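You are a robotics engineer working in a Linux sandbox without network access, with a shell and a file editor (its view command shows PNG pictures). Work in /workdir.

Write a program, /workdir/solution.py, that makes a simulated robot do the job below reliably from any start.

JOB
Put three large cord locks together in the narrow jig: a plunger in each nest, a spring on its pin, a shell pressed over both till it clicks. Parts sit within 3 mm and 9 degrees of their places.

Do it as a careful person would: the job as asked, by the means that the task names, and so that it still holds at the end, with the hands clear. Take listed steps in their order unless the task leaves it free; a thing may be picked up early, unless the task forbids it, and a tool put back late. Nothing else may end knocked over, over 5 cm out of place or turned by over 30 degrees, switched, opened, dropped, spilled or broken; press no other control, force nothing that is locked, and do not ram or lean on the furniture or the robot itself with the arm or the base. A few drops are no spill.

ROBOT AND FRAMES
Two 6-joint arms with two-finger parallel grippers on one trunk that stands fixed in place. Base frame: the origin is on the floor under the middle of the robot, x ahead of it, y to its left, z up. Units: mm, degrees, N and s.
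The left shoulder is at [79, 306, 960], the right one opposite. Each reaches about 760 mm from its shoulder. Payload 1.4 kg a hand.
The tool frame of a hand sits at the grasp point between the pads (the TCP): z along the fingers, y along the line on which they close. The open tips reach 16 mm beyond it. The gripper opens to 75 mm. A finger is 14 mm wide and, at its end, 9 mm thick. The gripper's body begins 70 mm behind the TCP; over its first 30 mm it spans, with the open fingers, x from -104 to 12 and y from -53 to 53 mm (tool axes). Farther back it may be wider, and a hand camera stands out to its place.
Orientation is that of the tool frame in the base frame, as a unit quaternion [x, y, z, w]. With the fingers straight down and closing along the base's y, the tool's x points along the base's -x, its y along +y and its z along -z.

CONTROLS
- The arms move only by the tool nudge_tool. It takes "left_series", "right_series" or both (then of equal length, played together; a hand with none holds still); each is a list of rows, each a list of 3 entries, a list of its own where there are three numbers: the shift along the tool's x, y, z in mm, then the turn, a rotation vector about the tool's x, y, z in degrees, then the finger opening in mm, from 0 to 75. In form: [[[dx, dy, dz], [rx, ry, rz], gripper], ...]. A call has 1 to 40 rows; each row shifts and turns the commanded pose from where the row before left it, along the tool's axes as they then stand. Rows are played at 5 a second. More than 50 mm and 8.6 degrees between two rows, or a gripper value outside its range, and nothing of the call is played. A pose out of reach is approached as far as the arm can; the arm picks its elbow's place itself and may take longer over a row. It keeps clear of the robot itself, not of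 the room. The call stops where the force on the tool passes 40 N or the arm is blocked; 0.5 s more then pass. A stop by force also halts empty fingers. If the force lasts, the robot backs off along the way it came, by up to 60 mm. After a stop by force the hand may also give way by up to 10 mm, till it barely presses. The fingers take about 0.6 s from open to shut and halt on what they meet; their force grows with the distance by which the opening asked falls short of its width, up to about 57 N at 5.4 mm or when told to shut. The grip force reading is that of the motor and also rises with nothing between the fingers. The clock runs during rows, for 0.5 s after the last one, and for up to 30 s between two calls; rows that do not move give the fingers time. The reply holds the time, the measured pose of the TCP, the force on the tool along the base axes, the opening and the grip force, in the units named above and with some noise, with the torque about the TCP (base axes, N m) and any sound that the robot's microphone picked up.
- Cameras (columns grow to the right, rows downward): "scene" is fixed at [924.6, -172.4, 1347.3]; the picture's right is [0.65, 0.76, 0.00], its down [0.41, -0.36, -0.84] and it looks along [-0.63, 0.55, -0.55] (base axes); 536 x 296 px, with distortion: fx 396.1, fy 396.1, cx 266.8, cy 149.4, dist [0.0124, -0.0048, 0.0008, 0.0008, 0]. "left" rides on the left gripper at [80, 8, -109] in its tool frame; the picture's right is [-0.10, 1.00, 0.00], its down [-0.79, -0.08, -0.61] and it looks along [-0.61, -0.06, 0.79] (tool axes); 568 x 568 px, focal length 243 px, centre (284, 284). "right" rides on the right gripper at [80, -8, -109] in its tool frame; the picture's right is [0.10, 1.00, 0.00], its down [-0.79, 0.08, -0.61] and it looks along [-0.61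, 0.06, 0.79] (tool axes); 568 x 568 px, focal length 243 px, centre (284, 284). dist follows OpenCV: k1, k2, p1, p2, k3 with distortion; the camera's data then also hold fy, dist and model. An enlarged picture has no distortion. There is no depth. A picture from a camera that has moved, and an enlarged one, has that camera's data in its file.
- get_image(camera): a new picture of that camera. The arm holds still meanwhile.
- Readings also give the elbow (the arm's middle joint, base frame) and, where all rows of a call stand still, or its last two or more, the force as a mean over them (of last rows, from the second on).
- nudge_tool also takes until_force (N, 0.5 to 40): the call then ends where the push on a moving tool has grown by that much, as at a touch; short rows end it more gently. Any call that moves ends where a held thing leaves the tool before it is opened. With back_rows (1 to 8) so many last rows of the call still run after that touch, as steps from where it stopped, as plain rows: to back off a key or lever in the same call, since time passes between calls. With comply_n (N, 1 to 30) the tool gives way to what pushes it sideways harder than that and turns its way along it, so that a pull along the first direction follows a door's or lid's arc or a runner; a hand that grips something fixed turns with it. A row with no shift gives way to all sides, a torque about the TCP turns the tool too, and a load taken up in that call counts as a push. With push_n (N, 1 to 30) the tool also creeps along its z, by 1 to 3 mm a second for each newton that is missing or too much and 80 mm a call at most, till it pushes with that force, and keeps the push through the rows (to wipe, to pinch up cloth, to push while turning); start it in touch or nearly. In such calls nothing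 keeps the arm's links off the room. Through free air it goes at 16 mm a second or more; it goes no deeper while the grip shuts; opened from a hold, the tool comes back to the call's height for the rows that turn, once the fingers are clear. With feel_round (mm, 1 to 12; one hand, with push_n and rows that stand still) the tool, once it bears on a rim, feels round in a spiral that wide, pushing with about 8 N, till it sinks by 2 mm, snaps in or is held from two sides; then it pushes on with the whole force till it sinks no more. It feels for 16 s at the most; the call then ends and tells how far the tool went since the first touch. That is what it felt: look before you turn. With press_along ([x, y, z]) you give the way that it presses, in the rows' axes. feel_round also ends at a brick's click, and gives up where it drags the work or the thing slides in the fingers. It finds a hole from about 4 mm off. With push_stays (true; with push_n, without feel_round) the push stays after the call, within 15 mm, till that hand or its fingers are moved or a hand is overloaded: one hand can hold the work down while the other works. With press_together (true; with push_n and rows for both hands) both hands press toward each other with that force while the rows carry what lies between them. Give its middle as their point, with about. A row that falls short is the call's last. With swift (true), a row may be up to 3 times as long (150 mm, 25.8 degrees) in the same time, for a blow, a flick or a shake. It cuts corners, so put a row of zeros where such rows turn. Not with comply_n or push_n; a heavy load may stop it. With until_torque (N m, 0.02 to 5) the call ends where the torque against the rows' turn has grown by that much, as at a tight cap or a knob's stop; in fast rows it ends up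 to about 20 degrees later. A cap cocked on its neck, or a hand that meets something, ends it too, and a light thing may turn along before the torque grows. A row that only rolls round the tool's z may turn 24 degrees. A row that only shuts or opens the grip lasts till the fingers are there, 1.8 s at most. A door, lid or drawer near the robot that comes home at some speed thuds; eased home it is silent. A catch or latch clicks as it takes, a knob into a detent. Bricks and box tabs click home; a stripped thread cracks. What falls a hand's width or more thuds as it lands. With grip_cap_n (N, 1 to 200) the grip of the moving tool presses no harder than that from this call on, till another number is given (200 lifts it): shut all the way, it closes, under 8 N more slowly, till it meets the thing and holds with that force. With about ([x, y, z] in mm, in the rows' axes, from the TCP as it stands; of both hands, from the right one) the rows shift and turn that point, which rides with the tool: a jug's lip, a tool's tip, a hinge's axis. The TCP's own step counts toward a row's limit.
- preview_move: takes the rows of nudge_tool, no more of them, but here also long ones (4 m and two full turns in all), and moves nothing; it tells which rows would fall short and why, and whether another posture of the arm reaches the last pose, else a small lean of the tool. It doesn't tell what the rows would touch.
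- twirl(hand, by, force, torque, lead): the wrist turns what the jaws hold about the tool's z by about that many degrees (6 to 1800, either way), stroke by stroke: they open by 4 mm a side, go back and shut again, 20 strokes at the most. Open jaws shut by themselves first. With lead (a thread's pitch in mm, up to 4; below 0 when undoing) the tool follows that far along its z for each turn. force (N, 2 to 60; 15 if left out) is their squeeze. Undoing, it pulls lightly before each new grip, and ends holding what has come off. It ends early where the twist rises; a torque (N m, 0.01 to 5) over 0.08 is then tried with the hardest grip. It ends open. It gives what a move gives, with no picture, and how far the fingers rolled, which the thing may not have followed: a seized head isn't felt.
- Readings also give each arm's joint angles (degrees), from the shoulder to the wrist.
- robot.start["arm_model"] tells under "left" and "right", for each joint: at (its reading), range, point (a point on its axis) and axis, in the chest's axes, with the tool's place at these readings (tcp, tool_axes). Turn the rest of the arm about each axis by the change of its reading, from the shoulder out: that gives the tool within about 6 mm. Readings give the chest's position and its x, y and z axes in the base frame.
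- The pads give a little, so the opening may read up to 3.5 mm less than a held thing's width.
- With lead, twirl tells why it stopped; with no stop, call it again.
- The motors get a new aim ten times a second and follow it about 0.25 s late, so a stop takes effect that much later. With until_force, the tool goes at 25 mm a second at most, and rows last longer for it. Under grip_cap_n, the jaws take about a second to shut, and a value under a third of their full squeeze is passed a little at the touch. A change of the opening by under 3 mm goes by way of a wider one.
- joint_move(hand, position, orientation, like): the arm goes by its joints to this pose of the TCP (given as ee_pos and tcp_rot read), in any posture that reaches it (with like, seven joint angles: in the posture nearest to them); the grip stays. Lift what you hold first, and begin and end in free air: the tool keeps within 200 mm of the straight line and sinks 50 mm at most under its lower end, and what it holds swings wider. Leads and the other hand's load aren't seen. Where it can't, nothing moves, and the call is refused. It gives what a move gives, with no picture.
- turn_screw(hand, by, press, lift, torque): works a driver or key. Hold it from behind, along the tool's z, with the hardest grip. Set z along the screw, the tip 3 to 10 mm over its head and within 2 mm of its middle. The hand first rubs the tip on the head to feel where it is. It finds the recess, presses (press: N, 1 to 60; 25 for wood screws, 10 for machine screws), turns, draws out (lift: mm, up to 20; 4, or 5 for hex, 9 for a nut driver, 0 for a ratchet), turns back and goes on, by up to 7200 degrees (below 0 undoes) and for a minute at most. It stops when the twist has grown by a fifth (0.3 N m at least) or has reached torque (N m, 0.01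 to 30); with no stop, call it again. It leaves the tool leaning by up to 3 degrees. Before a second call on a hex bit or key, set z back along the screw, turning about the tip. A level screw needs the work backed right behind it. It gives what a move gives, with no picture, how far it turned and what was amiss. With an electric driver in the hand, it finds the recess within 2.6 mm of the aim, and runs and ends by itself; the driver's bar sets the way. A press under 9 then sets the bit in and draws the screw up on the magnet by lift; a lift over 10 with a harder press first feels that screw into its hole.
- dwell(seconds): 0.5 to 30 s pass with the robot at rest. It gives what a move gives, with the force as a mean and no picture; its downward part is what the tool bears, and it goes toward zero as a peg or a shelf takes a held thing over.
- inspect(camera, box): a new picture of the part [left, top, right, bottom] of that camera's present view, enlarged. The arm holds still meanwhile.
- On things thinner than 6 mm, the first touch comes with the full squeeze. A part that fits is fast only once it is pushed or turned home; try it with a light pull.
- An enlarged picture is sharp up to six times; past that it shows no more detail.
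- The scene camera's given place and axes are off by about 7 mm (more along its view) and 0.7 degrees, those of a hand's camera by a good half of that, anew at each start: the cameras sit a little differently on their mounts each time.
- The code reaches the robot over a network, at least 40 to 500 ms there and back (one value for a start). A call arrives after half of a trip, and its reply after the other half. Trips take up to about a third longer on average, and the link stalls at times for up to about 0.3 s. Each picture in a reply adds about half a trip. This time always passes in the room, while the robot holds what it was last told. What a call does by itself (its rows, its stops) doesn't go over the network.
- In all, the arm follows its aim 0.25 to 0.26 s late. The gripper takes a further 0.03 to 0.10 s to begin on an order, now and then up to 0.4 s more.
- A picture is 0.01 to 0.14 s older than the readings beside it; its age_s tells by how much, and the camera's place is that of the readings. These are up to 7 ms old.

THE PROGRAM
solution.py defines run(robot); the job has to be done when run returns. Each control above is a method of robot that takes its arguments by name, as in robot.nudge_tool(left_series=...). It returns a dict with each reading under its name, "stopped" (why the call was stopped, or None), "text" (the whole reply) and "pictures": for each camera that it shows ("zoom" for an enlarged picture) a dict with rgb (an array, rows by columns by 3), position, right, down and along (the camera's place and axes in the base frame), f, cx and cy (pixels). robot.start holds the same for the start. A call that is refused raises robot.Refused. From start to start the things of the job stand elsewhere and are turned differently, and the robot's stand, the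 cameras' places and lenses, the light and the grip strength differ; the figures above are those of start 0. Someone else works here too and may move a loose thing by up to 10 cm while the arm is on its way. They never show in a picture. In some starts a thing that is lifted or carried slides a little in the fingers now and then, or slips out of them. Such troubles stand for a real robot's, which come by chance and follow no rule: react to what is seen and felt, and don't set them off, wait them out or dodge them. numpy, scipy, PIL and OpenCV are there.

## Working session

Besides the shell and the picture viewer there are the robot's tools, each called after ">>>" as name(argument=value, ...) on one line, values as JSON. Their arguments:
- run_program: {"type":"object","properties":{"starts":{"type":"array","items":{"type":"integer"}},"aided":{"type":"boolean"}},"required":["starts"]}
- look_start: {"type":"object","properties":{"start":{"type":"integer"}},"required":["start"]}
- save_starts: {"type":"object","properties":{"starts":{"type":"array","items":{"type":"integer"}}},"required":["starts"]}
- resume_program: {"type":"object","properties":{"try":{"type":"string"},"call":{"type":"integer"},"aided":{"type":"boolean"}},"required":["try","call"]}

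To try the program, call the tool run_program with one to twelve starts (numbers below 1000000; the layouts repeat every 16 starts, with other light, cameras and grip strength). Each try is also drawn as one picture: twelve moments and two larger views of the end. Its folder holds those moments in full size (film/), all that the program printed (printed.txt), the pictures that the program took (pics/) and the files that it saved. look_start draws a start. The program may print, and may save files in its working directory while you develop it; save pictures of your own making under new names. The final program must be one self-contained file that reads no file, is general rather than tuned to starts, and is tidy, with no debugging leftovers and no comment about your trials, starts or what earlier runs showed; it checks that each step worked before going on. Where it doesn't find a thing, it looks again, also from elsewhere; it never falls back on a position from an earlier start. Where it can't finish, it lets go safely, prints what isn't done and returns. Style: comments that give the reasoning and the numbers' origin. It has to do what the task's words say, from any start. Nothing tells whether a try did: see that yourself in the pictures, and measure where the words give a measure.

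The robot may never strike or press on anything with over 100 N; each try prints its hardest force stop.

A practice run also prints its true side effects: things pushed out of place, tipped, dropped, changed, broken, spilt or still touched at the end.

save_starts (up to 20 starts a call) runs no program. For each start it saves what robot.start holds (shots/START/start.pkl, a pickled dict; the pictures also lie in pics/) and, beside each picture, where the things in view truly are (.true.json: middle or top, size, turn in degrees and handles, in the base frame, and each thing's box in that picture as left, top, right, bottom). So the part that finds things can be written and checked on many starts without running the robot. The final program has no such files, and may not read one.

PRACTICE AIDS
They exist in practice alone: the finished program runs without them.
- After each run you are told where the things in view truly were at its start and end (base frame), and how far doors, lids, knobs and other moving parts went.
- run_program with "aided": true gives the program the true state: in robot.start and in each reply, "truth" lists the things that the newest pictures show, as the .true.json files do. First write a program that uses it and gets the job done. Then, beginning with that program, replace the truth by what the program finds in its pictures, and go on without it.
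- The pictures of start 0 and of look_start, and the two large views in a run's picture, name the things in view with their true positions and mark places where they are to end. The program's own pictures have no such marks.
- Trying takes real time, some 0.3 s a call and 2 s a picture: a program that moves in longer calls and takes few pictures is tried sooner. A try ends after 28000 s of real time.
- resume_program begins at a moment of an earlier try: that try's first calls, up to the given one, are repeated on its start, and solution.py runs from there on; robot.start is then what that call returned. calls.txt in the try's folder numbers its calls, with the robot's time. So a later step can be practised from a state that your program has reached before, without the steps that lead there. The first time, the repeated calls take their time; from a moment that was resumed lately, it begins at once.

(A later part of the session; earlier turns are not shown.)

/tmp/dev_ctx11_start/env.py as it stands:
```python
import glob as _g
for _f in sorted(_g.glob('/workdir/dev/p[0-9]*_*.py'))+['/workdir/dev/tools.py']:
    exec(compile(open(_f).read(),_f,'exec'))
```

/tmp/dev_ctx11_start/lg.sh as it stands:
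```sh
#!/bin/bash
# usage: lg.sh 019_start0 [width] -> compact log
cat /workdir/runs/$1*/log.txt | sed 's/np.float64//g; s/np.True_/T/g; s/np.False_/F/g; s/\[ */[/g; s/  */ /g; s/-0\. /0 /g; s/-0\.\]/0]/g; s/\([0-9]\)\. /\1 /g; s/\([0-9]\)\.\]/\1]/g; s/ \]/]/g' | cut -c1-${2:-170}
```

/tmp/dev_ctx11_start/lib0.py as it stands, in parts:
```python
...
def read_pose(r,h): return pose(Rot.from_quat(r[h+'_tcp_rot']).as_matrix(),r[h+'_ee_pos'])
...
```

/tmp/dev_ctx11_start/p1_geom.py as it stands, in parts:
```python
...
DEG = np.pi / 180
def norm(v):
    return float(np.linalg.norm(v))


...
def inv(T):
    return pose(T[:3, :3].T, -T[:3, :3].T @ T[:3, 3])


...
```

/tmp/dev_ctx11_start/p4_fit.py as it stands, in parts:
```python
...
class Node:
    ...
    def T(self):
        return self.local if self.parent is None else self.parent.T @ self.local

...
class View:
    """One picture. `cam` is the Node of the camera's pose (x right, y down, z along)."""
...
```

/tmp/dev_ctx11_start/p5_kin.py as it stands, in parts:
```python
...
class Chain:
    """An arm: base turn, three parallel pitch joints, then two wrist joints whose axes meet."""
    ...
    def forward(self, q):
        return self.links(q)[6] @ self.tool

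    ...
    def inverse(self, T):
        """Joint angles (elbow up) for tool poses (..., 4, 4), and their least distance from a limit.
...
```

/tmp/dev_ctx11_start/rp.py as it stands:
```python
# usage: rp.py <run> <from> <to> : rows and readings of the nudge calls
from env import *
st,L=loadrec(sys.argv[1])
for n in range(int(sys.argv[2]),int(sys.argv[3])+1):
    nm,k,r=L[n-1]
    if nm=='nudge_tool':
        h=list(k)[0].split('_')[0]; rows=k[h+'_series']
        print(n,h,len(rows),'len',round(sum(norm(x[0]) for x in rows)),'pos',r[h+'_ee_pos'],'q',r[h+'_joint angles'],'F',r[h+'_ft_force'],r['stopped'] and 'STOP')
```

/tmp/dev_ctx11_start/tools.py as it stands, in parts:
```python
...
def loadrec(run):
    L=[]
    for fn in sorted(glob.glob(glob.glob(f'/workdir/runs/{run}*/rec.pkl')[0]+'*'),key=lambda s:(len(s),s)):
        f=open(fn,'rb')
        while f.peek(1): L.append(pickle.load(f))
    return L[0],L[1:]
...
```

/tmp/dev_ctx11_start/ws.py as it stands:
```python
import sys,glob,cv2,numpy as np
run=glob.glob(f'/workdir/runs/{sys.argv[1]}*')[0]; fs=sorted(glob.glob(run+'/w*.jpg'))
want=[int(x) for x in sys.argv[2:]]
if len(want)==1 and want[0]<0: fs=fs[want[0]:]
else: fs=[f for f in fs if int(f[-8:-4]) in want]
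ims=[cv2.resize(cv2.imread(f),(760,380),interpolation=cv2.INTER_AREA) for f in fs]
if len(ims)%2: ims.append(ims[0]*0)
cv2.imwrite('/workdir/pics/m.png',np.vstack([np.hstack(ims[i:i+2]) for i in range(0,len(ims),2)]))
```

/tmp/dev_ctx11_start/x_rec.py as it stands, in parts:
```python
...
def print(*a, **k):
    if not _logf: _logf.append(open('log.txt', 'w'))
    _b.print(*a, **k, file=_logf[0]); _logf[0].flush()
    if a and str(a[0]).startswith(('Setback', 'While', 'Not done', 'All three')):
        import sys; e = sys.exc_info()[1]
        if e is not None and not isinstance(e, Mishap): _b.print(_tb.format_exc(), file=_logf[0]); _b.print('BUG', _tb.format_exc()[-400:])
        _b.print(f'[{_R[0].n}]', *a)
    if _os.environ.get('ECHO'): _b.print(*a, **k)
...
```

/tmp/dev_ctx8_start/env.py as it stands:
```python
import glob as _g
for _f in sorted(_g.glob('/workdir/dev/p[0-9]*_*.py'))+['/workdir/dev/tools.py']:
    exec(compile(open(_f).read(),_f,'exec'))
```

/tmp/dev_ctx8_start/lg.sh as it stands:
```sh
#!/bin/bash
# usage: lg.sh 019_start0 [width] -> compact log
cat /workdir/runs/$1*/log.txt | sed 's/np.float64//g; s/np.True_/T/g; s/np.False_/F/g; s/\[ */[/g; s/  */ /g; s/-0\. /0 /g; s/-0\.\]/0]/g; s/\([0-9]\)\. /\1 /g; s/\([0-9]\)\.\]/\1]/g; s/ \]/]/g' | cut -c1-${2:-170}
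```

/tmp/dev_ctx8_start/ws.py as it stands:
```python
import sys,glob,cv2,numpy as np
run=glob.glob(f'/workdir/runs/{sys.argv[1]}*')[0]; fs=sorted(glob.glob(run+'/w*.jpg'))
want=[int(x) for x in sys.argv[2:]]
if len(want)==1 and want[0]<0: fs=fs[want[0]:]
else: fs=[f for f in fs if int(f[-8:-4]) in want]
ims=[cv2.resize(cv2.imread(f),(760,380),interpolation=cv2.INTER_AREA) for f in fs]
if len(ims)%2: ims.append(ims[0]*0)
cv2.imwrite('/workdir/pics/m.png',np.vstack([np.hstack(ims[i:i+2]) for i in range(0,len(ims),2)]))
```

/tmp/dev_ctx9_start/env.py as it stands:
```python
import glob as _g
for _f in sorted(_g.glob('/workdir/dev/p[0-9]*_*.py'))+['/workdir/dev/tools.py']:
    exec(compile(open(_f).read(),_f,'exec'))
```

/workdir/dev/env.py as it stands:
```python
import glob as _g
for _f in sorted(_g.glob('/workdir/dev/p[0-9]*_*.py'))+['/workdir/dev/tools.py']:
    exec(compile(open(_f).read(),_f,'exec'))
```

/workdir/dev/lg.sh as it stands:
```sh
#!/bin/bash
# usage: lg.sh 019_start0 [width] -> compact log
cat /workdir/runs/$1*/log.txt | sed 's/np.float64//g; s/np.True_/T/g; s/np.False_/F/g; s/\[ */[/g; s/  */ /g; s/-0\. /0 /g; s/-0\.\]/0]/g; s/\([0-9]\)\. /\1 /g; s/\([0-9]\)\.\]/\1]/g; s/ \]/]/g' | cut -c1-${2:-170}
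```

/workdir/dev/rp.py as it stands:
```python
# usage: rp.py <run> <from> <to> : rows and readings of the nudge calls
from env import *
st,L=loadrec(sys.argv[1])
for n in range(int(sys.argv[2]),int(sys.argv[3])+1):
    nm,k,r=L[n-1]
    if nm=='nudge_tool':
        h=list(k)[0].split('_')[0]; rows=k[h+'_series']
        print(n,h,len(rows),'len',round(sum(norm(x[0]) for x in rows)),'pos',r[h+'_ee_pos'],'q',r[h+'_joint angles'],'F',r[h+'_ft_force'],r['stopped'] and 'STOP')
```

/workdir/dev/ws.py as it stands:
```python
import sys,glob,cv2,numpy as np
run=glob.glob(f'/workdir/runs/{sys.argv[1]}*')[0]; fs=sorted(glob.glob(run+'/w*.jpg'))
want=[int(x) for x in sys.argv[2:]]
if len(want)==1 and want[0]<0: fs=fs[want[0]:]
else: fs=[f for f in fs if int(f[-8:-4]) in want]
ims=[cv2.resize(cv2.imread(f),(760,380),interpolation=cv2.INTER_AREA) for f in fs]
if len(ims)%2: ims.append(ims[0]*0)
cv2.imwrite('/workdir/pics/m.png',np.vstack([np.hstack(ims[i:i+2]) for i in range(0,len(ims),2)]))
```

```bash
cd /workdir/dev; export OMP_NUM_THREADS=1; cat /tmp/d37.txt /tmp/d44.txt; cat > v6.py <<'EOF'
from env import *
out=[]
for run in sys.argv[1:]:
    st,L=loadrec(run); ch={h:Chain(st,h) for h in('left','right')}; mount={h:inv(read_pose(st,h))@View(st['pictures'][h]).read for h in ch}; lastq={}
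    for n,(nm,k,r) in enumerate(L,1):
        if nm=='nudge_tool':
            h=list(k)[0].split('_')[0]; rows=k[h+'_series']; T=read_pose(r,h); q=ch[h].inverse(T)[0]
            if h in lastq and n<len(L) and L[n][1].get('camera')==h:
                p=list(L[n][2]['pictures'].values())[0]; q2=ch[h].inverse(View(p).read@inv(mount[h]))[0]
                d=T[:3,3]-ch[h].forward(lastq[h])[:3,3]
                if -30<d[2]<-6 and len(rows)<14 and norm(d[:2])<4: out.append(np.r_[(q-lastq[h])[1:4]/DEG,(q2-q)[1:4]/DEG,L[n][2].get('time',np.nan)-r['time']])
            lastq[h]=q
    del L
out=np.array(out); np.set_printoptions(precision=3,suppress=True); print(len(out)); print(out.mean(0)); print(out.std(0)); print(out[:12])
EOF
timeout 400 python v6.py 029_start37 028_start22 028_start20
```

```text
111
[ 2.064 -0.72  -0.594  0.014 -0.049  0.071    nan]
[2.644 5.707 6.045 0.162 0.323 0.246   nan]
[[ -1.83    6.038  -6.788   0.103  -0.177   0.041     nan]
 [  5.751  -6.355   4.414   0.278  -0.308   0.049     nan]
 [  3.457  -5.609   4.229   0.187  -0.317   0.132     nan]
 [  3.939  -4.477   3.48    0.156  -0.334   0.223     nan]
 [ -1.088   5.161  -5.732   0.327  -0.601   0.614     nan]
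 [  1.844  -2.244   1.505   0.233  -0.476   0.291     nan]
 [ -3.907  15.095 -17.22    0.184  -0.403   0.294     nan]
 [  7.433 -11.827   9.88    0.3    -0.606   0.409     nan]
 [ -3.728  13.413 -12.904   0.08   -0.112  -0.077     nan]
 [  2.875  -4.185   2.855   0.274  -0.536   0.325     nan]
 [  2.148  -3.124   2.388   0.322  -0.607   0.346     nan]
 [  1.745  -1.585   0.426  -0.004   0.03   -0.174     nan]]
```

```bash
cd /workdir/dev; python ws.py 029_start44 787 792 795 1028 1208 1213 1217 1386;  ./lg.sh 029_start44 170 | awk '/grip 778/{p=1} p' | sed -n 1,16p;  ./lg.sh 029_start44 170 | awk '/grip 1205/{p=1} p' | sed -n 1,14p; ./lg.sh 029_start44 130 | awk '/review t=1885/{p=1} p' | grep -v "^ fix\|^ obs\|^ seek"
```

```text
 grip 778 0 3.6 
 obs 781 jigo- brdo87 fngs81 sps- spo99 | sp [-0.6 0 -0.9] [0 0 0] m1.9+0.0
 target t=1132 final True [0.3 -0.1 40.3] up [0 0 1] tilt 33 cpu 0
 fix 783 left 0.96
 obs 785 jigo94 brdo- fngs- pls97 plo90 sps- spo98 m2.0-0.1
 obs 788 jigo95 brdo- fngs- pls100 plo91 sps- spo98 m1.9-0.0
 at 12.3 miss [1.2 -0.9 2.2 0 0.3 -0.5] side -1.5 F0 n1 
 obs 792 jigo95 brdo- fngs- pls100 plo92 sps- spo98 m1.9-0.2
 at 12.3 miss [0.8 1 0.6 0.2 0.3 -0.4] side -0.4 F0 n2 
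 obs 795 jigo96 brdo- fngs- m2.0+0.1
 at 5.0 miss [0.5 0 0.5 0.2 0.3 -0.5] side -0.5 F1 n1 
 grip 796 12.6 12.6 
 obs 799 jigo95 brdo- fngs- m2.0+0.1
 seek shell 0.23 [-4.9 0.3 -3.8 -1.9 7.5 1.6] cpu 1.4
 seek plunger 0.91 [0.2 0 -4.3 0 0.2 0.3] cpu 1.1
 obs 799 jigo95 brdo- fngs- pls96 plo90 m2.0+0.1
 grip 1205 0 40.2 
 obs 1208 jigo- brdo- fngs96 shs97 sho94 m1.7-1.0
 target t=1816 final True [0.5 0.3 37.9] up [0 0 1] tilt 36 cpu 0
 fix 1211 left 0.96
 obs 1213 jigo93 brdo- fngs98 pls97 plo92 shs- sho0 m1.8-0.3
 seek shell 0.48 [0.2 -0.2 4.2 4.1 8.2 -5.6] cpu 1.5
Setback: the shell is not where it should be
 fix 1215 left 0.96
 obs 1217 jigo- brdo- fngs99 shs- sho0 m1.8+0.0
 seek shell 0.45 [0.8 -0.3 4.9 2.5 29.9 -1.4] cpu 1.8
Setback: the shell is not where it should be
 fix 1219 left 0.95
 obs 1221 jigo- brdo- fngs100 shs- sho0 m1.8+0.0
 seek shell 0.43 [-6.9 -0.1 -0.1 0.3 -50.3 -1.1] cpu 1.6
review t=1885
 note 1269 cpu 15 unsure set()
FETCH shell 2 t=1890 call 1269
 grasp left cost 8.1 (seat 4.2) [-211 -112.9 16.1] axis [1 0 0] tilt 42 rough False stroke None cpu 0
 confirm 1275 shell [-210 -111.3 13.9] up [0.1 0 1] doubt 0.0 nest None home False moved [1.6 -0.9 -2.2]
 grasp left cost 8.2 (seat 4.2) [-210 -111.3 13.9] axis [1 0 0] tilt 43 rough False stroke None cpu 0
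 at 29.5 miss [-1.9 -2.5 -0.5 -0.1 -0.3 0.1] side -1.7 F2 n1 
 at 29.5 miss [-0.4 1.1 -0.3 -0.5 -0.1 -0.1] side 0.9 F2 n2 
 at 0.0 miss [-1.3 0.7 0.5 -0.6 -0.3 -0.1] side 1.2 F2 n1 
 grip 1286 0 40.4 
 target t=1936 final True [68.6 -0.2 38.3] up [0 0 1] tilt 43 cpu 0
 spring? True [0.98 0.98 0.98 0 0 0 0]
 spring? True [0.99 0.98 0.99 0.49 0.49 0.36 0.35]
 at 27.4 miss [0.8 1.2 0.6 0.7 -0.8 -0.1] side -0.1 F1 n1 
 at 19.0 miss [0.9 0.6 -0.2 -0.3 -0.2 -0.2] side -0.5 F0 n1 
 at 11.5 miss [0.6 0.1 0.2 -0.1 -0.3 -0.1] side -0.4 F1 n1 
 at 4.0 miss [0.8 0.7 1 0.1 -0.2 -0.1] side -0.3 F2 n1 
 slide 1306 [0 0 -3.5] [-1.1 0.2 1.9] None
 bear 1307 10 [0.4 0.2 7.4] snap
 bear 1308 0 [-6.6 4 1.1] None
 grip 1309 49.4 49.3 
 examine 1312 2 [('shell', True, True, '[0.3 0.1 -0.2]'), ('plunger', True, False, '[-0.3 -0.3 -0.3]'), ('spring', True, False, '[
FETCH shell 1 t=1968 call 1312
 grasp left cost 24.2 (seat 4.0) [-87.5 -51.4 6.5] axis [1 0 0] tilt 21 rough False stroke None cpu 10
 confirm 1318 shell [-86.7 -51.4 6.1] up [0 1 0] doubt 0.0 nest None home False moved [0 -0.9 -0.4]
 grasp left cost 24.3 (seat 4.0) [-86.7 -51.4 6.1] axis [1 0 0] tilt 24 rough False stroke None cpu 0
 at 14.5 miss [-0.9 -0.4 -2.1 1 -0.2 0.2] side -0.4 F2 n1 
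 at 0.0 miss [-1.8 -1 -0.2 1 0.3 0.4] side -0.5 F3 n1 
 grip 1325 0 40.5 
 target t=2002 final False [70 -259 6.5] up [0 1 0] tilt 24 cpu 1
 at 5.0 miss [0.4 -3.7 1 0.3 0.8 0.3] side -2.7 F2 n1 
 slide 1336 [0 0 -5.5] [1.8 -0.9 4.8] None
 grip 1337 49.5 49.2 
 confirm 1342 shell [71.3 -261.2 6.4] up [0 1 0] doubt 0.0 nest None home False moved [-1.1 -0.2 0.4]
FETCH shell 1 t=2024 call 1342
 grasp left cost 10.1 (seat 4.0) [71.3 -261.2 6.4] axis [1 0 0] tilt 36 rough False stroke None cpu 0
 confirm 1348 shell [71.1 -261.3 6.7] up [0 1 0] doubt 0.0 nest None home False moved [-0.1 0.2 0.3]
 grasp left cost 10.0 (seat 4.0) [71.1 -261.3 6.7] axis [1 0 0] tilt 36 rough False stroke None cpu 0
 at 14.5 miss [1 -0.5 -2.7 -0.1 0 0.5] side -0.9 F2 n1 
 at 14.5 miss [-0.8 0.8 0.4 -0.1 -0.1 0.3] side -0.2 F2 n2 
 at 0.0 miss [2.4 1.4 -4.7 -0.5 0.5 0.4] side -0.4 F7 n1 
 BLOCKED
 at 14.5 miss [-1.4 -0.4 -0.9 -0.8 0.5 0.5] side -1.7 F3 n1 
 at 14.5 miss [-0.8 0.8 -0.6 -0.6 0.5 0.4] side -0.7 F3 n1 
 at 0.0 miss [1.9 2.2 -5.6 -1.1 1.4 0.6] side -1.0 F9 n1 
 BLOCKED
 at 14.5 miss [-1 0.3 -0.3 -0.9 0.8 0.4] side -0.8 F2 n1 
 at 0.0 miss [2.1 0.7 -5 -0.9 1 0.5] side -1.0 F6 n1 
 BLOCKED
 at 14.5 miss [-3.4 -0.7 0.6 -0.2 -0.6 0.3] side -2.5 F2 n1 
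 at 14.5 miss [-0.5 1 -0.8 0 -0.6 0.1] side -0.5 F1 n1 
 at 0.0 miss [2.7 0.6 -4.7 0.3 0.3 0.7] side -0.4 F8 n1 
 BLOCKED
Setback: the fingers did not get round the shell
FETCH shell 1 t=2086 call 1387
 grasp left cost 14.1 (seat 4.0) [71.2 -261.3 6.4] axis [1 0 0] tilt 36 rough False stroke None cpu 9
 confirm 1393 shell [71.1 -261.3 6.7] up [0 1 0] doubt 0.0 nest None home False moved [0 0.2 0.3]
 grasp left cost 14.0 (seat 4.0) [71.1 -261.3 6.7] axis [1 0 0] tilt 36 rough False stroke None cpu 0
 at 14.5 miss [0.4 0.7 -0.7 0 -0.3 -0.2] side 0.1 F2 n2 
 at 0.0 miss [2.6 1 -4.3 -0.1 0.6 0.2] side -0.1 F7 n1 
 BLOCKED
 at 14.5 miss [-2.1 0.6 0 0 -0.2 0] side -1.4 F2 n1 
 at 14.5 miss [-1.8 0 -1 -0.3 -0.3 -0.1] side -1.9 F2 n1 
 at 14.5 miss [-1.2 -1.9 0.6 0.2 -0.2 0] side -1.2 F1 n1 
 at 0.0 miss [1.5 0.9 -5.1 -0.5 0.5 0.1] side -1.5 F8 n1 
 BLOCKED
 at 14.5 miss [-0.6 0.5 -0.3 -0.1 -0.3 -0.3] side -0.5 F3 n1 
 at 0.0 miss [2.2 0.4 -4.4 -0.3 0.4 0] side -0.7 F7 n1 
 BLOCKED
 at 14.5 miss [-1.1 -1.2 0.3 0 -0.3 0] side -1.0 F2 n1 
 at 14.5 miss [-0.8 -0.5 -1 0 -0.3 0] side -1.4 F1 n1 
 at 14.5 miss [-0.5 0 -0.2 0.1 -0.3 -0.1] side -0.5 F3 n1 
 at 0.0 miss [2.2 0.3 -4.5 -0.3 0.2 -0.1] side -0.8 F9 n1 
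 BLOCKED
Setback: the fingers did not get round the shell
LIMIT
Not done: the shell of nest 2.
END 1438 2164.5
```

View /workdir/pics/m.png

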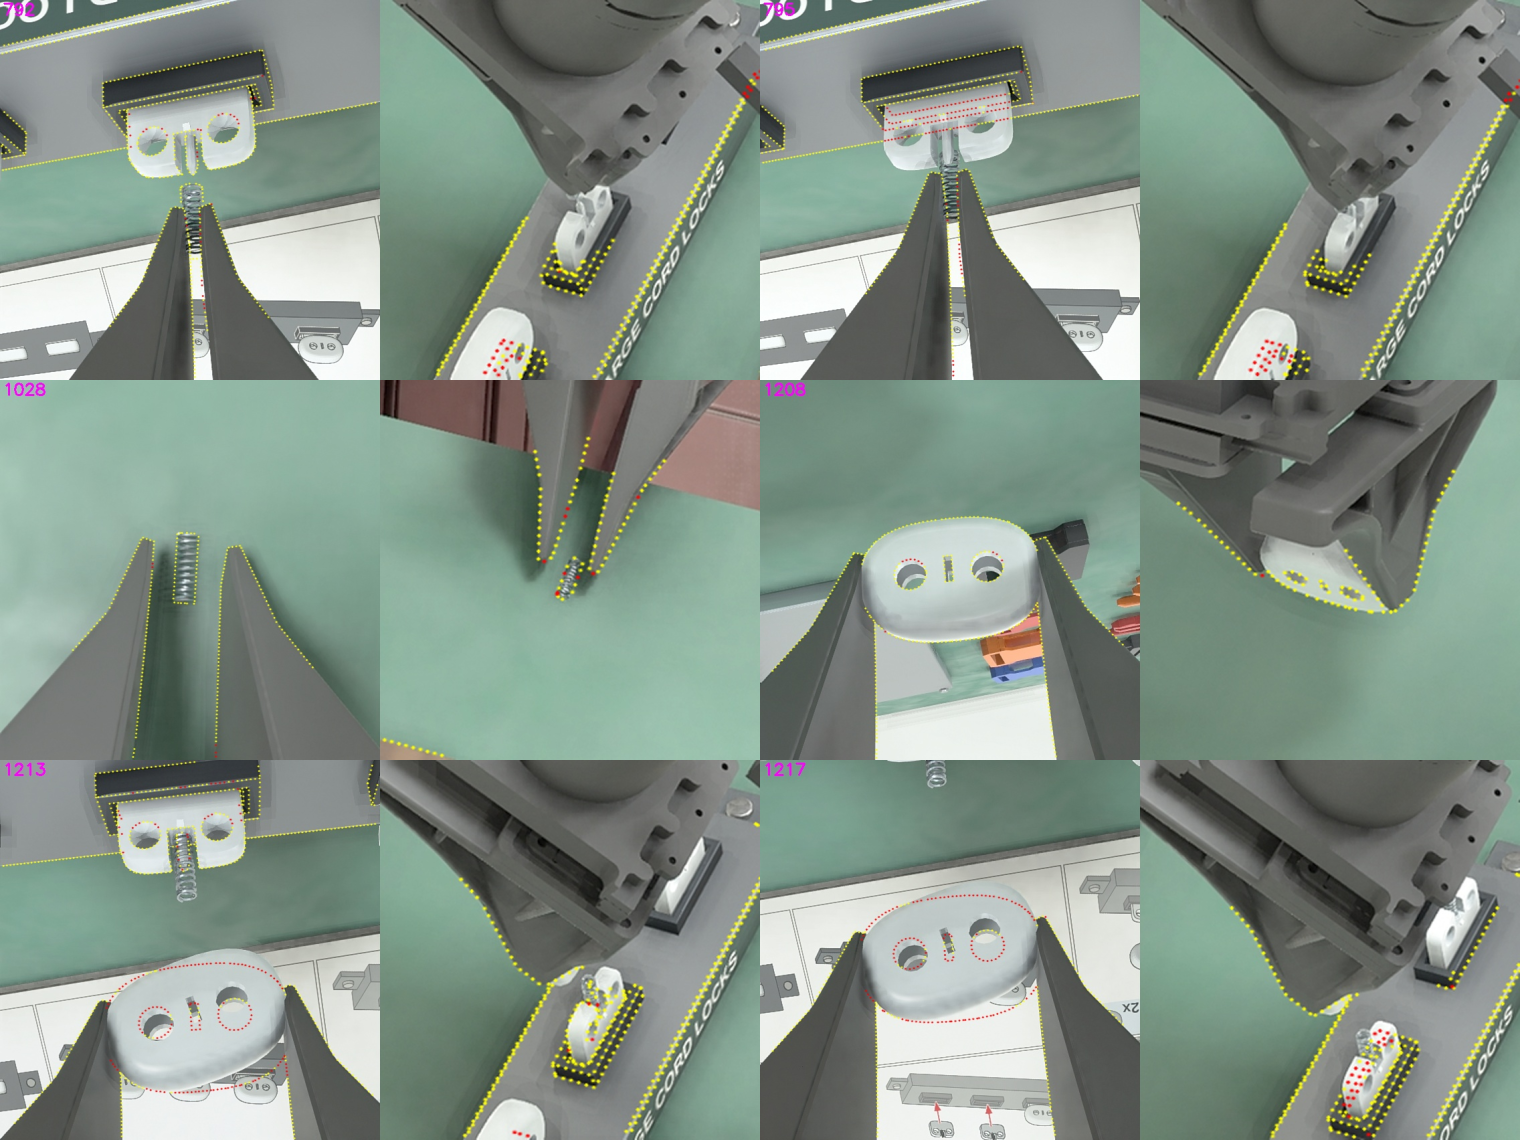

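```bash
cd /workdir/dev; export OMP_NUM_THREADS=1; ls /workdir/runs/029_start44/film | head -20; timeout 200 python rp.py 029_start44 1023 1034; timeout 200 python rp.py 029_start44 1349 1362; cat /tmp/d37.txt /tmp/d44.txt; ls /workdir/data/029_start37 | tail -3;  ls /workdir/data/029_start44/*.pkl | tail -1; python - <<'EOF'
import cv2,glob,numpy as np
fs=sorted(glob.glob('/workdir/runs/029_start44/film/*'))
print([cv2.imread(f).shape for f in fs][:3])
EOF
```

```text
00_0s.png
01_78s.png
02_221s.png
03_409s.png
04_715s.png
05_968s.png
06_1259s.png
07_1537s.png
08_1697s.png
09_1882s.png
10_2024s.png
11_2165s.png
1023 right 8 len 28 pos [399.7, -126.0, 758.9] q [7.2, 42.3, 0.0, 118.3, 14.1, 55.6, 97.7] F [-4.4, 0.0, 2.6] None
1026 right 5 len 9 pos [400.4, -125.3, 757.1] q [6.8, 44.2, 0.0, 115.9, 17.2, 53.8, 97.6] F [-5.3, -6.5, 13.1] None
1029 right 4 len 12 pos [401.0, -125.8, 761.4] q [6.9, 43.2, 0.0, 115.8, 18.2, 54.6, 97.5] F [4.7, -0.1, -3.3] None
1030 right 8 len 30 pos [402.0, -129.1, 757.2] q [6.8, 42.7, 0.0, 117.3, 15.0, 56.1, 96.1] F [-3.5, 0.3, 5.2] None
1031 right 8 len 35 pos [401.1, -125.8, 757.6] q [7.4, 42.8, 0.0, 117.1, 15.2, 56.1, 96.2] F [-4.3, -0.9, 4.1] None
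1034 right 5 len 8 pos [401.8, -126.1, 756.9] q [6.8, 44.4, 0.0, 115.1, 17.8, 54.4, 96.1] F [-4.5, -5.4, 13.2] None
1349 left 7 len 24 pos [351.2, 8.8, 781.7] q [63.4, 54.5, 0.0, 86.0, 48.7, 125.5, -68.1] F [-2.2, 5.1, 2.2] None
1352 left 7 len 30 pos [351.5, 8.7, 780.8] q [63.4, 54.8, 0.0, 85.8, 48.9, 125.5, -68.0] F [-1.9, 5.4, 1.7] None
1353 left 7 len 30 pos [352.3, 8.1, 778.2] q [63.3, 55.2, 0.0, 85.6, 48.4, 125.5, -68.0] F [-1.7, 5.2, 1.7] None
1356 left 7 len 15 pos [353.8, 8.2, 769.2] q [63.2, 58.6, 0.0, 82.0, 51.3, 126.1, -68.0] F [-2.4, 2.1, 7.2] None
1359 left 5 len 19 pos [353.7, 8.2, 782.0] q [63.3, 57.1, 0.0, 81.7, 53.5, 126.1, -68.1] F [2.2, -5.3, -2.9] None
1360 left 7 len 24 pos [350.1, 7.9, 778.9] q [63.7, 54.8, 0.0, 86.6, 47.7, 126.1, -68.0] F [-2.2, 6.1, 2.8] None
n0310.jpg
n0325.jpg
n0340.jpg
/workdir/data/029_start44/1146_watch.pkl
[(400, 640, 3), (400, 640, 3), (400, 640, 3)]
```

```bash
cd /workdir; ls; cat /tmp/d37.txt /tmp/d44.txt; wc -l dev/p*_*.py; ls data; ps aux | grep python | head
```

```text
__pycache__
data
dev
pics
runs
shots
solution.py
start0
    93 dev/p1_geom.py
    91 dev/p2_shape.py
   208 dev/p3_models.py
   373 dev/p4_fit.py
    96 dev/p5_kin.py
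   335 dev/p6_arm.py
   134 dev/p7_space.py
   246 dev/p8_find.py
   283 dev/p90_plan.py
   350 dev/p91_bench.py
   451 dev/p92_job.py
  2660 total
027_start6
028_start20
028_start22
029_start37
029_start44
agent     2785  0.0  0.0   4320  2620 ?        S    18:50   0:00 grep python
```

```bash
cd /workdir/dev; cat p6_arm.py
```

```text
# ----------------------------------------------------------------------------
# Cameras and arms.
# ----------------------------------------------------------------------------
class Mishap(Exception):
    """A step has not worked: look again and try anew."""


# Half of each joint's backlash, which the readings do not show, and how far its motor lags behind
# its aim through friction. Both are from small moves to and fro in front of the jig.
BACKLASH = np.array([0.145, 0.07, 0.01, 0.02, 0.065, 0.04]) * DEG
FRICTION = np.array([0.06, 0.33, 0.12, 0.55, 0.35, 0.45]) * DEG
# The base and the last two joints move the tool out of the arm's plane.
SIDEWAYS = np.array([True, False, False, False, True, True])
# The base joint comes slowly to its angle from so far, so that its backlash ends up on a known side.
RUN_UP = np.array([0.5, 0, 0, 0, 0, 0]) * DEG
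# A hand that pitches by so much for each mm that it comes down keeps shoulder, elbow and wrist all
# turning one way. Otherwise one of them sticks, and the tool strays by up to 3 mm.
RAKE = 0.2 * DEG
# N mm per radian that a joint's motor gives for lagging behind its aim, from presses on the jig.
STIFFNESS = np.array([250, 420, 280, 22, 20, 20]) * 1e3
# With the elbow straighter than this, a millimetre more of reach takes over a degree.
STRETCHED = 20 * DEG
# A load of so many N is a touch: the force reading's noise is under 1 N.
TOUCH = 3.5
LINK_BALL = np.r_[box(28, 28, 28), 48 * np.eye(3), -48 * np.eye(3)]


class Camera:
    def __init__(self, robot, name, node):
        self.robot, self.name, self.node = robot, name, node
        self.whole = View(robot.start['pictures'][name], node)
        self.blockers = []

    def look(self, point=None, radius=0.0):
        """A new picture, enlarged till it just holds a ball round the point."""
        size = self.whole.size
        zoom = 0 if point is None else min(size.min() / (2 * radius * self.whole.scale(point)), 6)
        if zoom < 1.15:
            return View(self.robot.get_image(camera=self.name)['pictures'][self.name], self.node, self.blockers)
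        half = size / zoom / 2
        middle = np.clip(self.whole.project(point), half, size - half)
        return View(self.enlarged(np.r_[middle - half, middle + half].round()), self.node, self.blockers)

    def enlarged(self, frame):
        return self.robot.inspect(camera=self.name, box=[int(v) for v in frame])['pictures']['zoom']

    def scan(self, points, fineness):
        """Enlarged pictures, joined into one, that show these points at up to so many pixels per mm."""
        size, uv = self.whole.size, self.whole.project(points)
        tile = np.round(size / np.clip(fineness / self.whole.scale(points.mean(0)), 1.5, 6))
        # Neighbours overlap by two pixels, as the whole picture is slightly distorted.
        cells = np.unique((uv - uv.min(0)) // (tile - 2), axis=0)
        corners = np.unique(np.clip(np.floor(uv.min(0)) + cells * (tile - 2), 0, size - tile), axis=0)
        pictures = [self.enlarged(np.r_[corner, corner + tile]) for corner in corners]
        first = pictures[0]
        places = np.round([[first['cx'] - p['cx'], first['cy'] - p['cy']] for p in pictures]).astype(int)
        places -= places.min(0)
        height, width = first['rgb'].shape[:2]
        rgb = np.empty((*(places.max(0)[::-1] + (height, width)), 3), np.uint8)
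        rgb[:] = np.median(np.concatenate([p['rgb'][::8, ::8] for p in pictures]), (0, 1))
        done = np.zeros(rgb.shape[:2], bool)
        for (u, v), p in zip(places, pictures):
            # Each picture has its own exposure: match it to the earlier ones where they overlap.
            window = np.s_[v:v + height, u:u + width]
            shared = done[window]
            gain = (rgb[window][shared].sum(0) + 1e3) / (p['rgb'][shared].sum(0) + 1e3)
            rgb[window], done[window] = np.minimum(p['rgb'] * gain, 255), True
        return View(dict(first, rgb=rgb, cx=first['cx'] + places[0, 0], cy=first['cy'] + places[0, 1]),
                    self.node, self.blockers)


class ReadingError:
    """Learns how the tool's true pose differs from its reading: a Gaussian process.

    The sizes come from comparing readings with pictures of the jig: most of the error is a
    constant offset of each joint, a little changes with posture, and half a millimetre
    holds only till the arm has moved on by a few centimetres.
    """

    def __init__(self, chain):
        self.chain, self.places, self.infos, self.pulls = chain, [], [], []
        self.solver = None

    def place(self, q, travel):
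        T, J = self.chain.forward(q), self.chain.jacobian(q)
        turn_only, frame, tool = J.copy(), np.eye(6), np.kron(np.eye(2), T[:3, :3])
        turn_only[:3], frame[:3, 3:] = 0, -skew(T[:3, 3] - [500, 0, TABLE])
        steady = np.c_[J * 1.6 * DEG, turn_only * 0.5 * DEG, frame @ spread(10, 0.7) ** 0.5,
                       tool @ spread(1.5, 0.15) ** 0.5]
        return q, travel, steady, np.c_[J * 0.045 * DEG, spread(0.33, 0.02) ** 0.5]

    @staticmethod
    def kernel(a, b):
        (qa, sa, fa, ga), (qb, sb, fb, gb) = ([np.array(v) for v in zip(*p)] for p in (a, b))
        alike = np.exp(-0.5 * ((qa[:, None] - qb[None]) ** 2).sum(2) / (32 * DEG) ** 2)
        recent = np.exp(-np.abs(sa[:, None] - sb[None]) / 25)
        return (np.vstack(fa) @ np.vstack(fb).T + np.kron(alike, spread(0.9, 0.28))
                + np.kron(recent, np.ones((6, 6))) * (np.vstack(ga) @ np.vstack(gb).T))

    def add(self, q, travel, info, pull):
        if self.places and travel - self.places[-1][1] < 0.5:
            self.infos[-1], self.pulls[-1] = self.infos[-1] + info, self.pulls[-1] + pull
        else:
            # The first fixes are wide pictures of the jig and stay; of the rest the oldest go.
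            for series, item in ((self.places, self.place(q, travel)), (self.infos, info), (self.pulls, pull)):
                series[:] = series[:8] + series[8:][-50:] + [item]
        self.solver = None

    def predict(self, q, travel):
        here = [self.place(q, travel)]
        prior = self.kernel(here, here)
        if not self.places:
            return np.zeros(6), prior
        if self.solver is None:
            info = block_diag(*self.infos)
            self.solver = np.linalg.solve(np.eye(len(info)) + info @ self.kernel(self.places, self.places),
                                          np.c_[np.concatenate(self.pulls), info])
        k = self.kernel(here, self.places)
        cov = prior - k @ self.solver[:, 1:] @ k.T
        return k @ self.solver[:, 0], (cov + cov.T) / 2 + spread(0.1, 0.02)


class Arm:
    """One arm. `tool` is the node of its true pose; the camera and the fingers hang on it."""

    def __init__(self, robot, hand):
        self.robot, self.hand, self.chain = robot, hand, Chain(robot.start, hand)
        self.error = ReadingError(self.chain)
        self.read = read_pose(robot.start, hand)
        self.travel, self.way = 0.0, np.ones(6)          # each joint's last sense of turning
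        self.idle = np.zeros(6, bool)                    # joints whose aims rest amid their slack
        self.width = self.opening = min(robot.start[hand + '_width'], 75)
        self.given_mount = inv(self.read) @ View(robot.start['pictures'][hand]).read
        self.tool = Node(self.read)
        self.body = Node(np.eye(4), hand_shape(self.width), parent=self.tool)
        self.mount = Node(self.given_mount, parent=self.tool)
        self.camera = Camera(robot, hand, Node(np.eye(4), parent=self.mount))
        self.cross_checked = False                       # the last fit had the fingers from both cameras
        self.limbs = Node(np.eye(4))
        # The upward force read after a descent in free air, and what the hand now bears beyond it.
        self.friction, self.load, self.bent = 2.5, 0.0, False
        self.sounds, self.lookouts = [], []
        self.sync(self.read)
        # The joint angles round which the present command holds the arm, and their variance (mm2).
        self.rest, self.doubt, self.lead = self.q, 9.0, 0

    def sync(self, reading=None):
        """Learn from any fit of the tool since the last reading, and take a new one."""
        tool, read = self.tool, self.read
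        if reading is not None:
            motors = self.chain.inverse(reading)[0]
            q = motors - self.way * BACKLASH
            if self.idle[0]:
                q[0] = np.clip(self.q[0], motors[0] - BACKLASH[0], motors[0] + BACKLASH[0])
            read = self.chain.forward(q)
        if tool.cov is not tool.prior_cov and not self.bent:
            after, before = np.linalg.inv(tool.cov), np.linalg.inv(tool.prior_cov)
            self.error.add(self.q, self.travel, after - before,
                           after @ gap(tool.local, self.read) - before @ gap(tool.prior, self.read))
        mount, lens = self.mount, self.camera.node
        mount.reset(*((mount.local, mount.cov + lens.prior_cov * 0.02) if self.cross_checked
                      else (mount.prior, mount.prior_cov)))
        lens.reset(lens.prior, lens.prior_cov)
        self.cross_checked = False
        moved = gap(read, self.read)
        self.travel += max(norm(moved[:3]) + 60 * norm(moved[3:]) - 0.4, 0)
        self.read, self.q = read, self.chain.inverse(read)[0]
        self.offset, cov = self.error.predict(self.q, self.travel)
        # Under a load the arm bends unread, by about 2 mm for 15 N. Nothing is learned from that.
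        self.bent = self.load > TOUCH
        tool.reset(nudged(read, self.offset), cov + self.bent * spread(0.13 * self.load, 0.03 * self.load))
        self.limbs.shape = Shape()
        bones = self.chain.skeleton(self.q)
        for a, b in zip(bones, bones[1:]):
            self.limbs.shape.solid(np.r_[a + LINK_BALL, b + LINK_BALL], edges=False)

    def calibrate(self):
        """Find the camera's true place on the hand from how it sees the fingers, open and nearly shut."""
        camera = Node(self.given_mount, cov=spread(4, 0.5))
        wide = View(self.robot.start['pictures'][self.hand], camera), Node(np.eye(4), finger_shape(75))
        fit([wide], blurs=(6, 4, 2, 1), step=3, seek=10)
        self.mount.reset(camera.T, None)
        self.grip(14)
        view = self.look(self.tool.T[:3, 3], 36)
        view.cam, view.blockers = camera, []
        fit([wide, (view, Node(np.eye(4), finger_shape(self.width)))], blurs=(4, 2, 1, 1), step=3, seek=3)
        # That leaves the camera's distance from the fingers open by 2 mm, till the scene camera has helped.
        # On top of it, each picture of the jig is off by about 0.6 mm that way.
        sight = np.r_[unit(FINGER_TIP * Z - camera.T[:3, 3]), 0, 0, 0]
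        ahead = np.kron(np.eye(2), camera.T[:3, :3].T) @ sight
        self.mount.reset(camera.T, spread(0.01, 0.001) + np.outer(sight, sight) * 2 ** 2)
        self.camera.node.reset(np.eye(4), spread(0.01, 0.001) + np.outer(ahead, ahead) * 0.6 ** 2)

    def look(self, point=None, radius=0.0):
        view = self.camera.look(point, radius)
        self.sync(view.read @ inv(self.given_mount))
        return view

    def solve(self, goal):
        """The joint readings at which the tool truly has this pose, and how far they are from a limit."""
        q = self.chain.inverse(nudged(goal, -self.offset))[0]
        far = norm(gap(goal, self.tool.T)[:3])
        q, room = self.chain.inverse(nudged(goal, -self.error.predict(q, self.travel + far)[0]))
        return q, min(room, q[2] - STRETCHED)

    def joints(self, goal):
        q, room = self.solve(goal)
        if room < 0:
            raise Mishap(f'the {self.hand} arm does not reach there')
        return q

    def follow(self, path, touch=False, push=None):
        """Go through joint angles, one a row. With `touch` the hand may come to bear on something.

        A joint that turns back has its friction and backlash taken up at once, so that all start together.
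        A sideways joint that is not needed is aimed at the middle of them, where the aim's jitter
        does not move it. With `push`, one number a row, the aims lead further by what makes the tool
        push straight down so hard.
        """
        def aim():
            return self.chain.forward(self.rest + self.way * ~self.idle * (FRICTION + BACKLASH) + self.lead)

        last, rows, first, farthest = aim(), [], self.rest, self.rest
        self.idle = SIDEWAYS & (np.abs(np.array(path) - first).max(0) < 0.02 * DEG)
        for k, q in enumerate(path):
            self.way = np.where((farthest - q) * self.way > 0.03 * DEG, -self.way, self.way)
            farthest = np.where((q - farthest) * self.way > 0, q, farthest)
            self.rest = q
            self.lead = 0 if push is None else -push[k] * self.chain.jacobian(q)[2] / STIFFNESS
            step = gap(aim(), last)
            pieces = int(max(norm(step[:3]) / 48, norm(step[3:]) / (8.4 * DEG))) + 1
            for _ in range(pieces):
                new = nudged(last, step / pieces)
                row, last = inv(last) @ new, new
                rows.append([row[:3, 3].tolist(), (rotvec(row[:3, :3]) / DEG).tolist(), self.opening])
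        rows.append([[0, 0, 0], [0, 0, 0], self.opening])
        for k in range(0, len(rows), 40):
            reply = self.robot.nudge_tool(**{self.hand + '_series': rows[k:k + 40]})
            self.sounds.append(str(reply.get('heard')))
            self.width, self.force = reply[self.hand + '_width'], np.array(reply[self.hand + '_ft_force'])
            self.load = max(self.force[2] - self.friction, 0) * touch
            self.body.shape = hand_shape(self.width)
            self.sync(read_pose(reply, self.hand))
            if reply['stopped']:
                # After a stop the command is the reading.
                self.rest, self.lead, self.doubt = self.q - self.way * ~self.idle * FRICTION, 0, 9.0
                raise Mishap(f"the {self.hand} arm was stopped: {reply['stopped']}")
        far = norm(self.chain.jacobian(self.q)[:3] @ (self.rest - first))
        if far > 0.01 and push is None and not self.bent:
            # The arm stops at random within 0.5 mm of where the command holds it: average that out.
            self.doubt += 0.2 ** 2 + (0.03 * far) ** 2
            gain = self.doubt / (self.doubt + 0.5 ** 2)
            self.rest = self.rest + (self.q - self.rest) * [gain * (not self.idle[0]), gain, gain, gain, 1, 1]
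            self.doubt *= 1 - gain

    def line(self, start, end, pace):
        """Joint angles that take the tool straight from one set to another, `pace` mm a row."""
        a, b = self.chain.forward(start), self.chain.forward(end)
        step = gap(b, a)
        # This is for fine work: nothing checks the way for obstacles.
        if norm(step[:2]) > 40 or norm(step[3:]) > 25 * DEG:
            raise Mishap(f'the {self.hand} hand is too far from where it should be')
        count = int(max(norm(step[:3]) / pace, norm(step[3:]) / (6 * DEG))) + 1
        return list(self.chain.inverse(np.array([nudged(a, step * (k + 1) / count) for k in range(count)]))[0])

    def raked(self, tool, point, height):
        """The pose from which the hand comes down by a height to `tool`. `point`, in the tool's frame, goes straight."""
        axis = self.chain.jacobian(self.chain.inverse(tool)[0])[3:, 1]
        return shift(0, 0, height) @ screw(axis, apply(tool, point), -RAKE * height) @ tool

    def spare(self, q, point, kept):
        """Joint angles that put a point of the hand where q does, as far as they can without the joints `kept`."""
        target = apply(self.chain.forward(q), point)
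        first = q = np.where(kept, self.rest, q)
        ways = np.array([[1, 0, 0, 0, 0, 0], [0, 1, 0, -1, 0, 0], [0, 0, 1, -1, 0, 0]]).T[:, int(kept[0]):]
        for _ in range(2):
            T, J = self.chain.forward(q), self.chain.jacobian(q)
            moves = (J[:3] - skew(T[:3, :3] @ point) @ J[3:]) @ ways
            q = q + ways @ np.linalg.lstsq(moves, target - apply(T, point), rcond=None)[0]
        if np.abs(q - first).max() > 8 * DEG:
            raise Mishap(f'the {self.hand} hand is turned too far from how it should be')
        return q

    def aside(self, goal, point):
        """How far a point of the hand is from its goal across the arm's plane, which a descent does not mend."""
        return (apply(self.tool.T, point) - apply(goal, point)) @ self.chain.jacobian(self.q)[3:, 1]

    def land(self, goal, point, leeway):
        """Come down on a pose in free air, always in the same way, till the readings are within a leeway."""
        for attempt in range(8):
            q = self.joints(goal)
            # The last two joints are too sticky for small turns.
            q = self.spare(q, point, (np.arange(6) > 3) & (np.abs(q - self.rest) < 0.9 * DEG))
            tool = self.chain.forward(q)
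            path = self.chain.inverse(np.array([self.raked(tool, point, h) for h in (8, 8, 8, 5.4, 2.7, 0)]))[0]
            path -= np.outer([1, 1, 0.5, 0, 0, 0], RUN_UP)
            self.follow([*self.line(self.rest, path[0], 8), *path[1:]])
            self.friction += 0.5 * (self.force[2] - self.friction)
            if (abs(self.aside(goal, point)) < leeway * (1 + 0.1 * attempt)
                    and norm(apply(self.tool.T, point) - apply(goal, point)) < 1 + leeway):
                return

    def descend(self, goal, point):
        """Go on down to a pose, in the arm's plane. What is amiss in that plane is mended in the first row."""
        q = self.spare(self.joints(goal(0)), point, SIDEWAYS)
        height = (apply(self.chain.forward(self.rest), point) - apply(self.chain.forward(q), point))[2]
        heights = np.linspace(height, 0, int(abs(height) / 2.5) + 2)[1:]
        self.follow([self.spare(self.joints(goal(h)), point, SIDEWAYS) for h in heights], True)

    def rise(self, height):
        """Straight up, as far as the arm reaches."""
        steps = np.linspace(0, height, int(height / 4) + 2)[1:]
        path, room = self.chain.inverse(np.array([shift(0, 0, s) @ self.chain.forward(self.rest) for s in steps]))
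        self.follow(path[:int(np.cumprod(room > 0).sum())])

    def slide(self, way, pace=2.0):
        """Move straight and slowly by a shift, maybe against something."""
        end = self.chain.inverse(shift(way) @ self.chain.forward(self.rest))[0]
        self.follow(self.line(self.rest, end, pace), True)

    def bear_down(self, start, end):
        """Change the downward push from one force to another, by up to 3 N a row, and hold it briefly."""
        push = np.r_[np.linspace(start, end, int(abs(end - start) / 3) + 2)[1:], end]
        self.follow([self.rest] * len(push), True, push)

    @property
    def empty(self):
        """Fingers that hold something stay at least 2 mm wider than they are asked to."""
        return self.width < self.opening + 0.8

    def grip(self, opening):
        self.opening = float(np.clip(opening, 0, 75))
        self.follow([self.rest] * 3, True)
```

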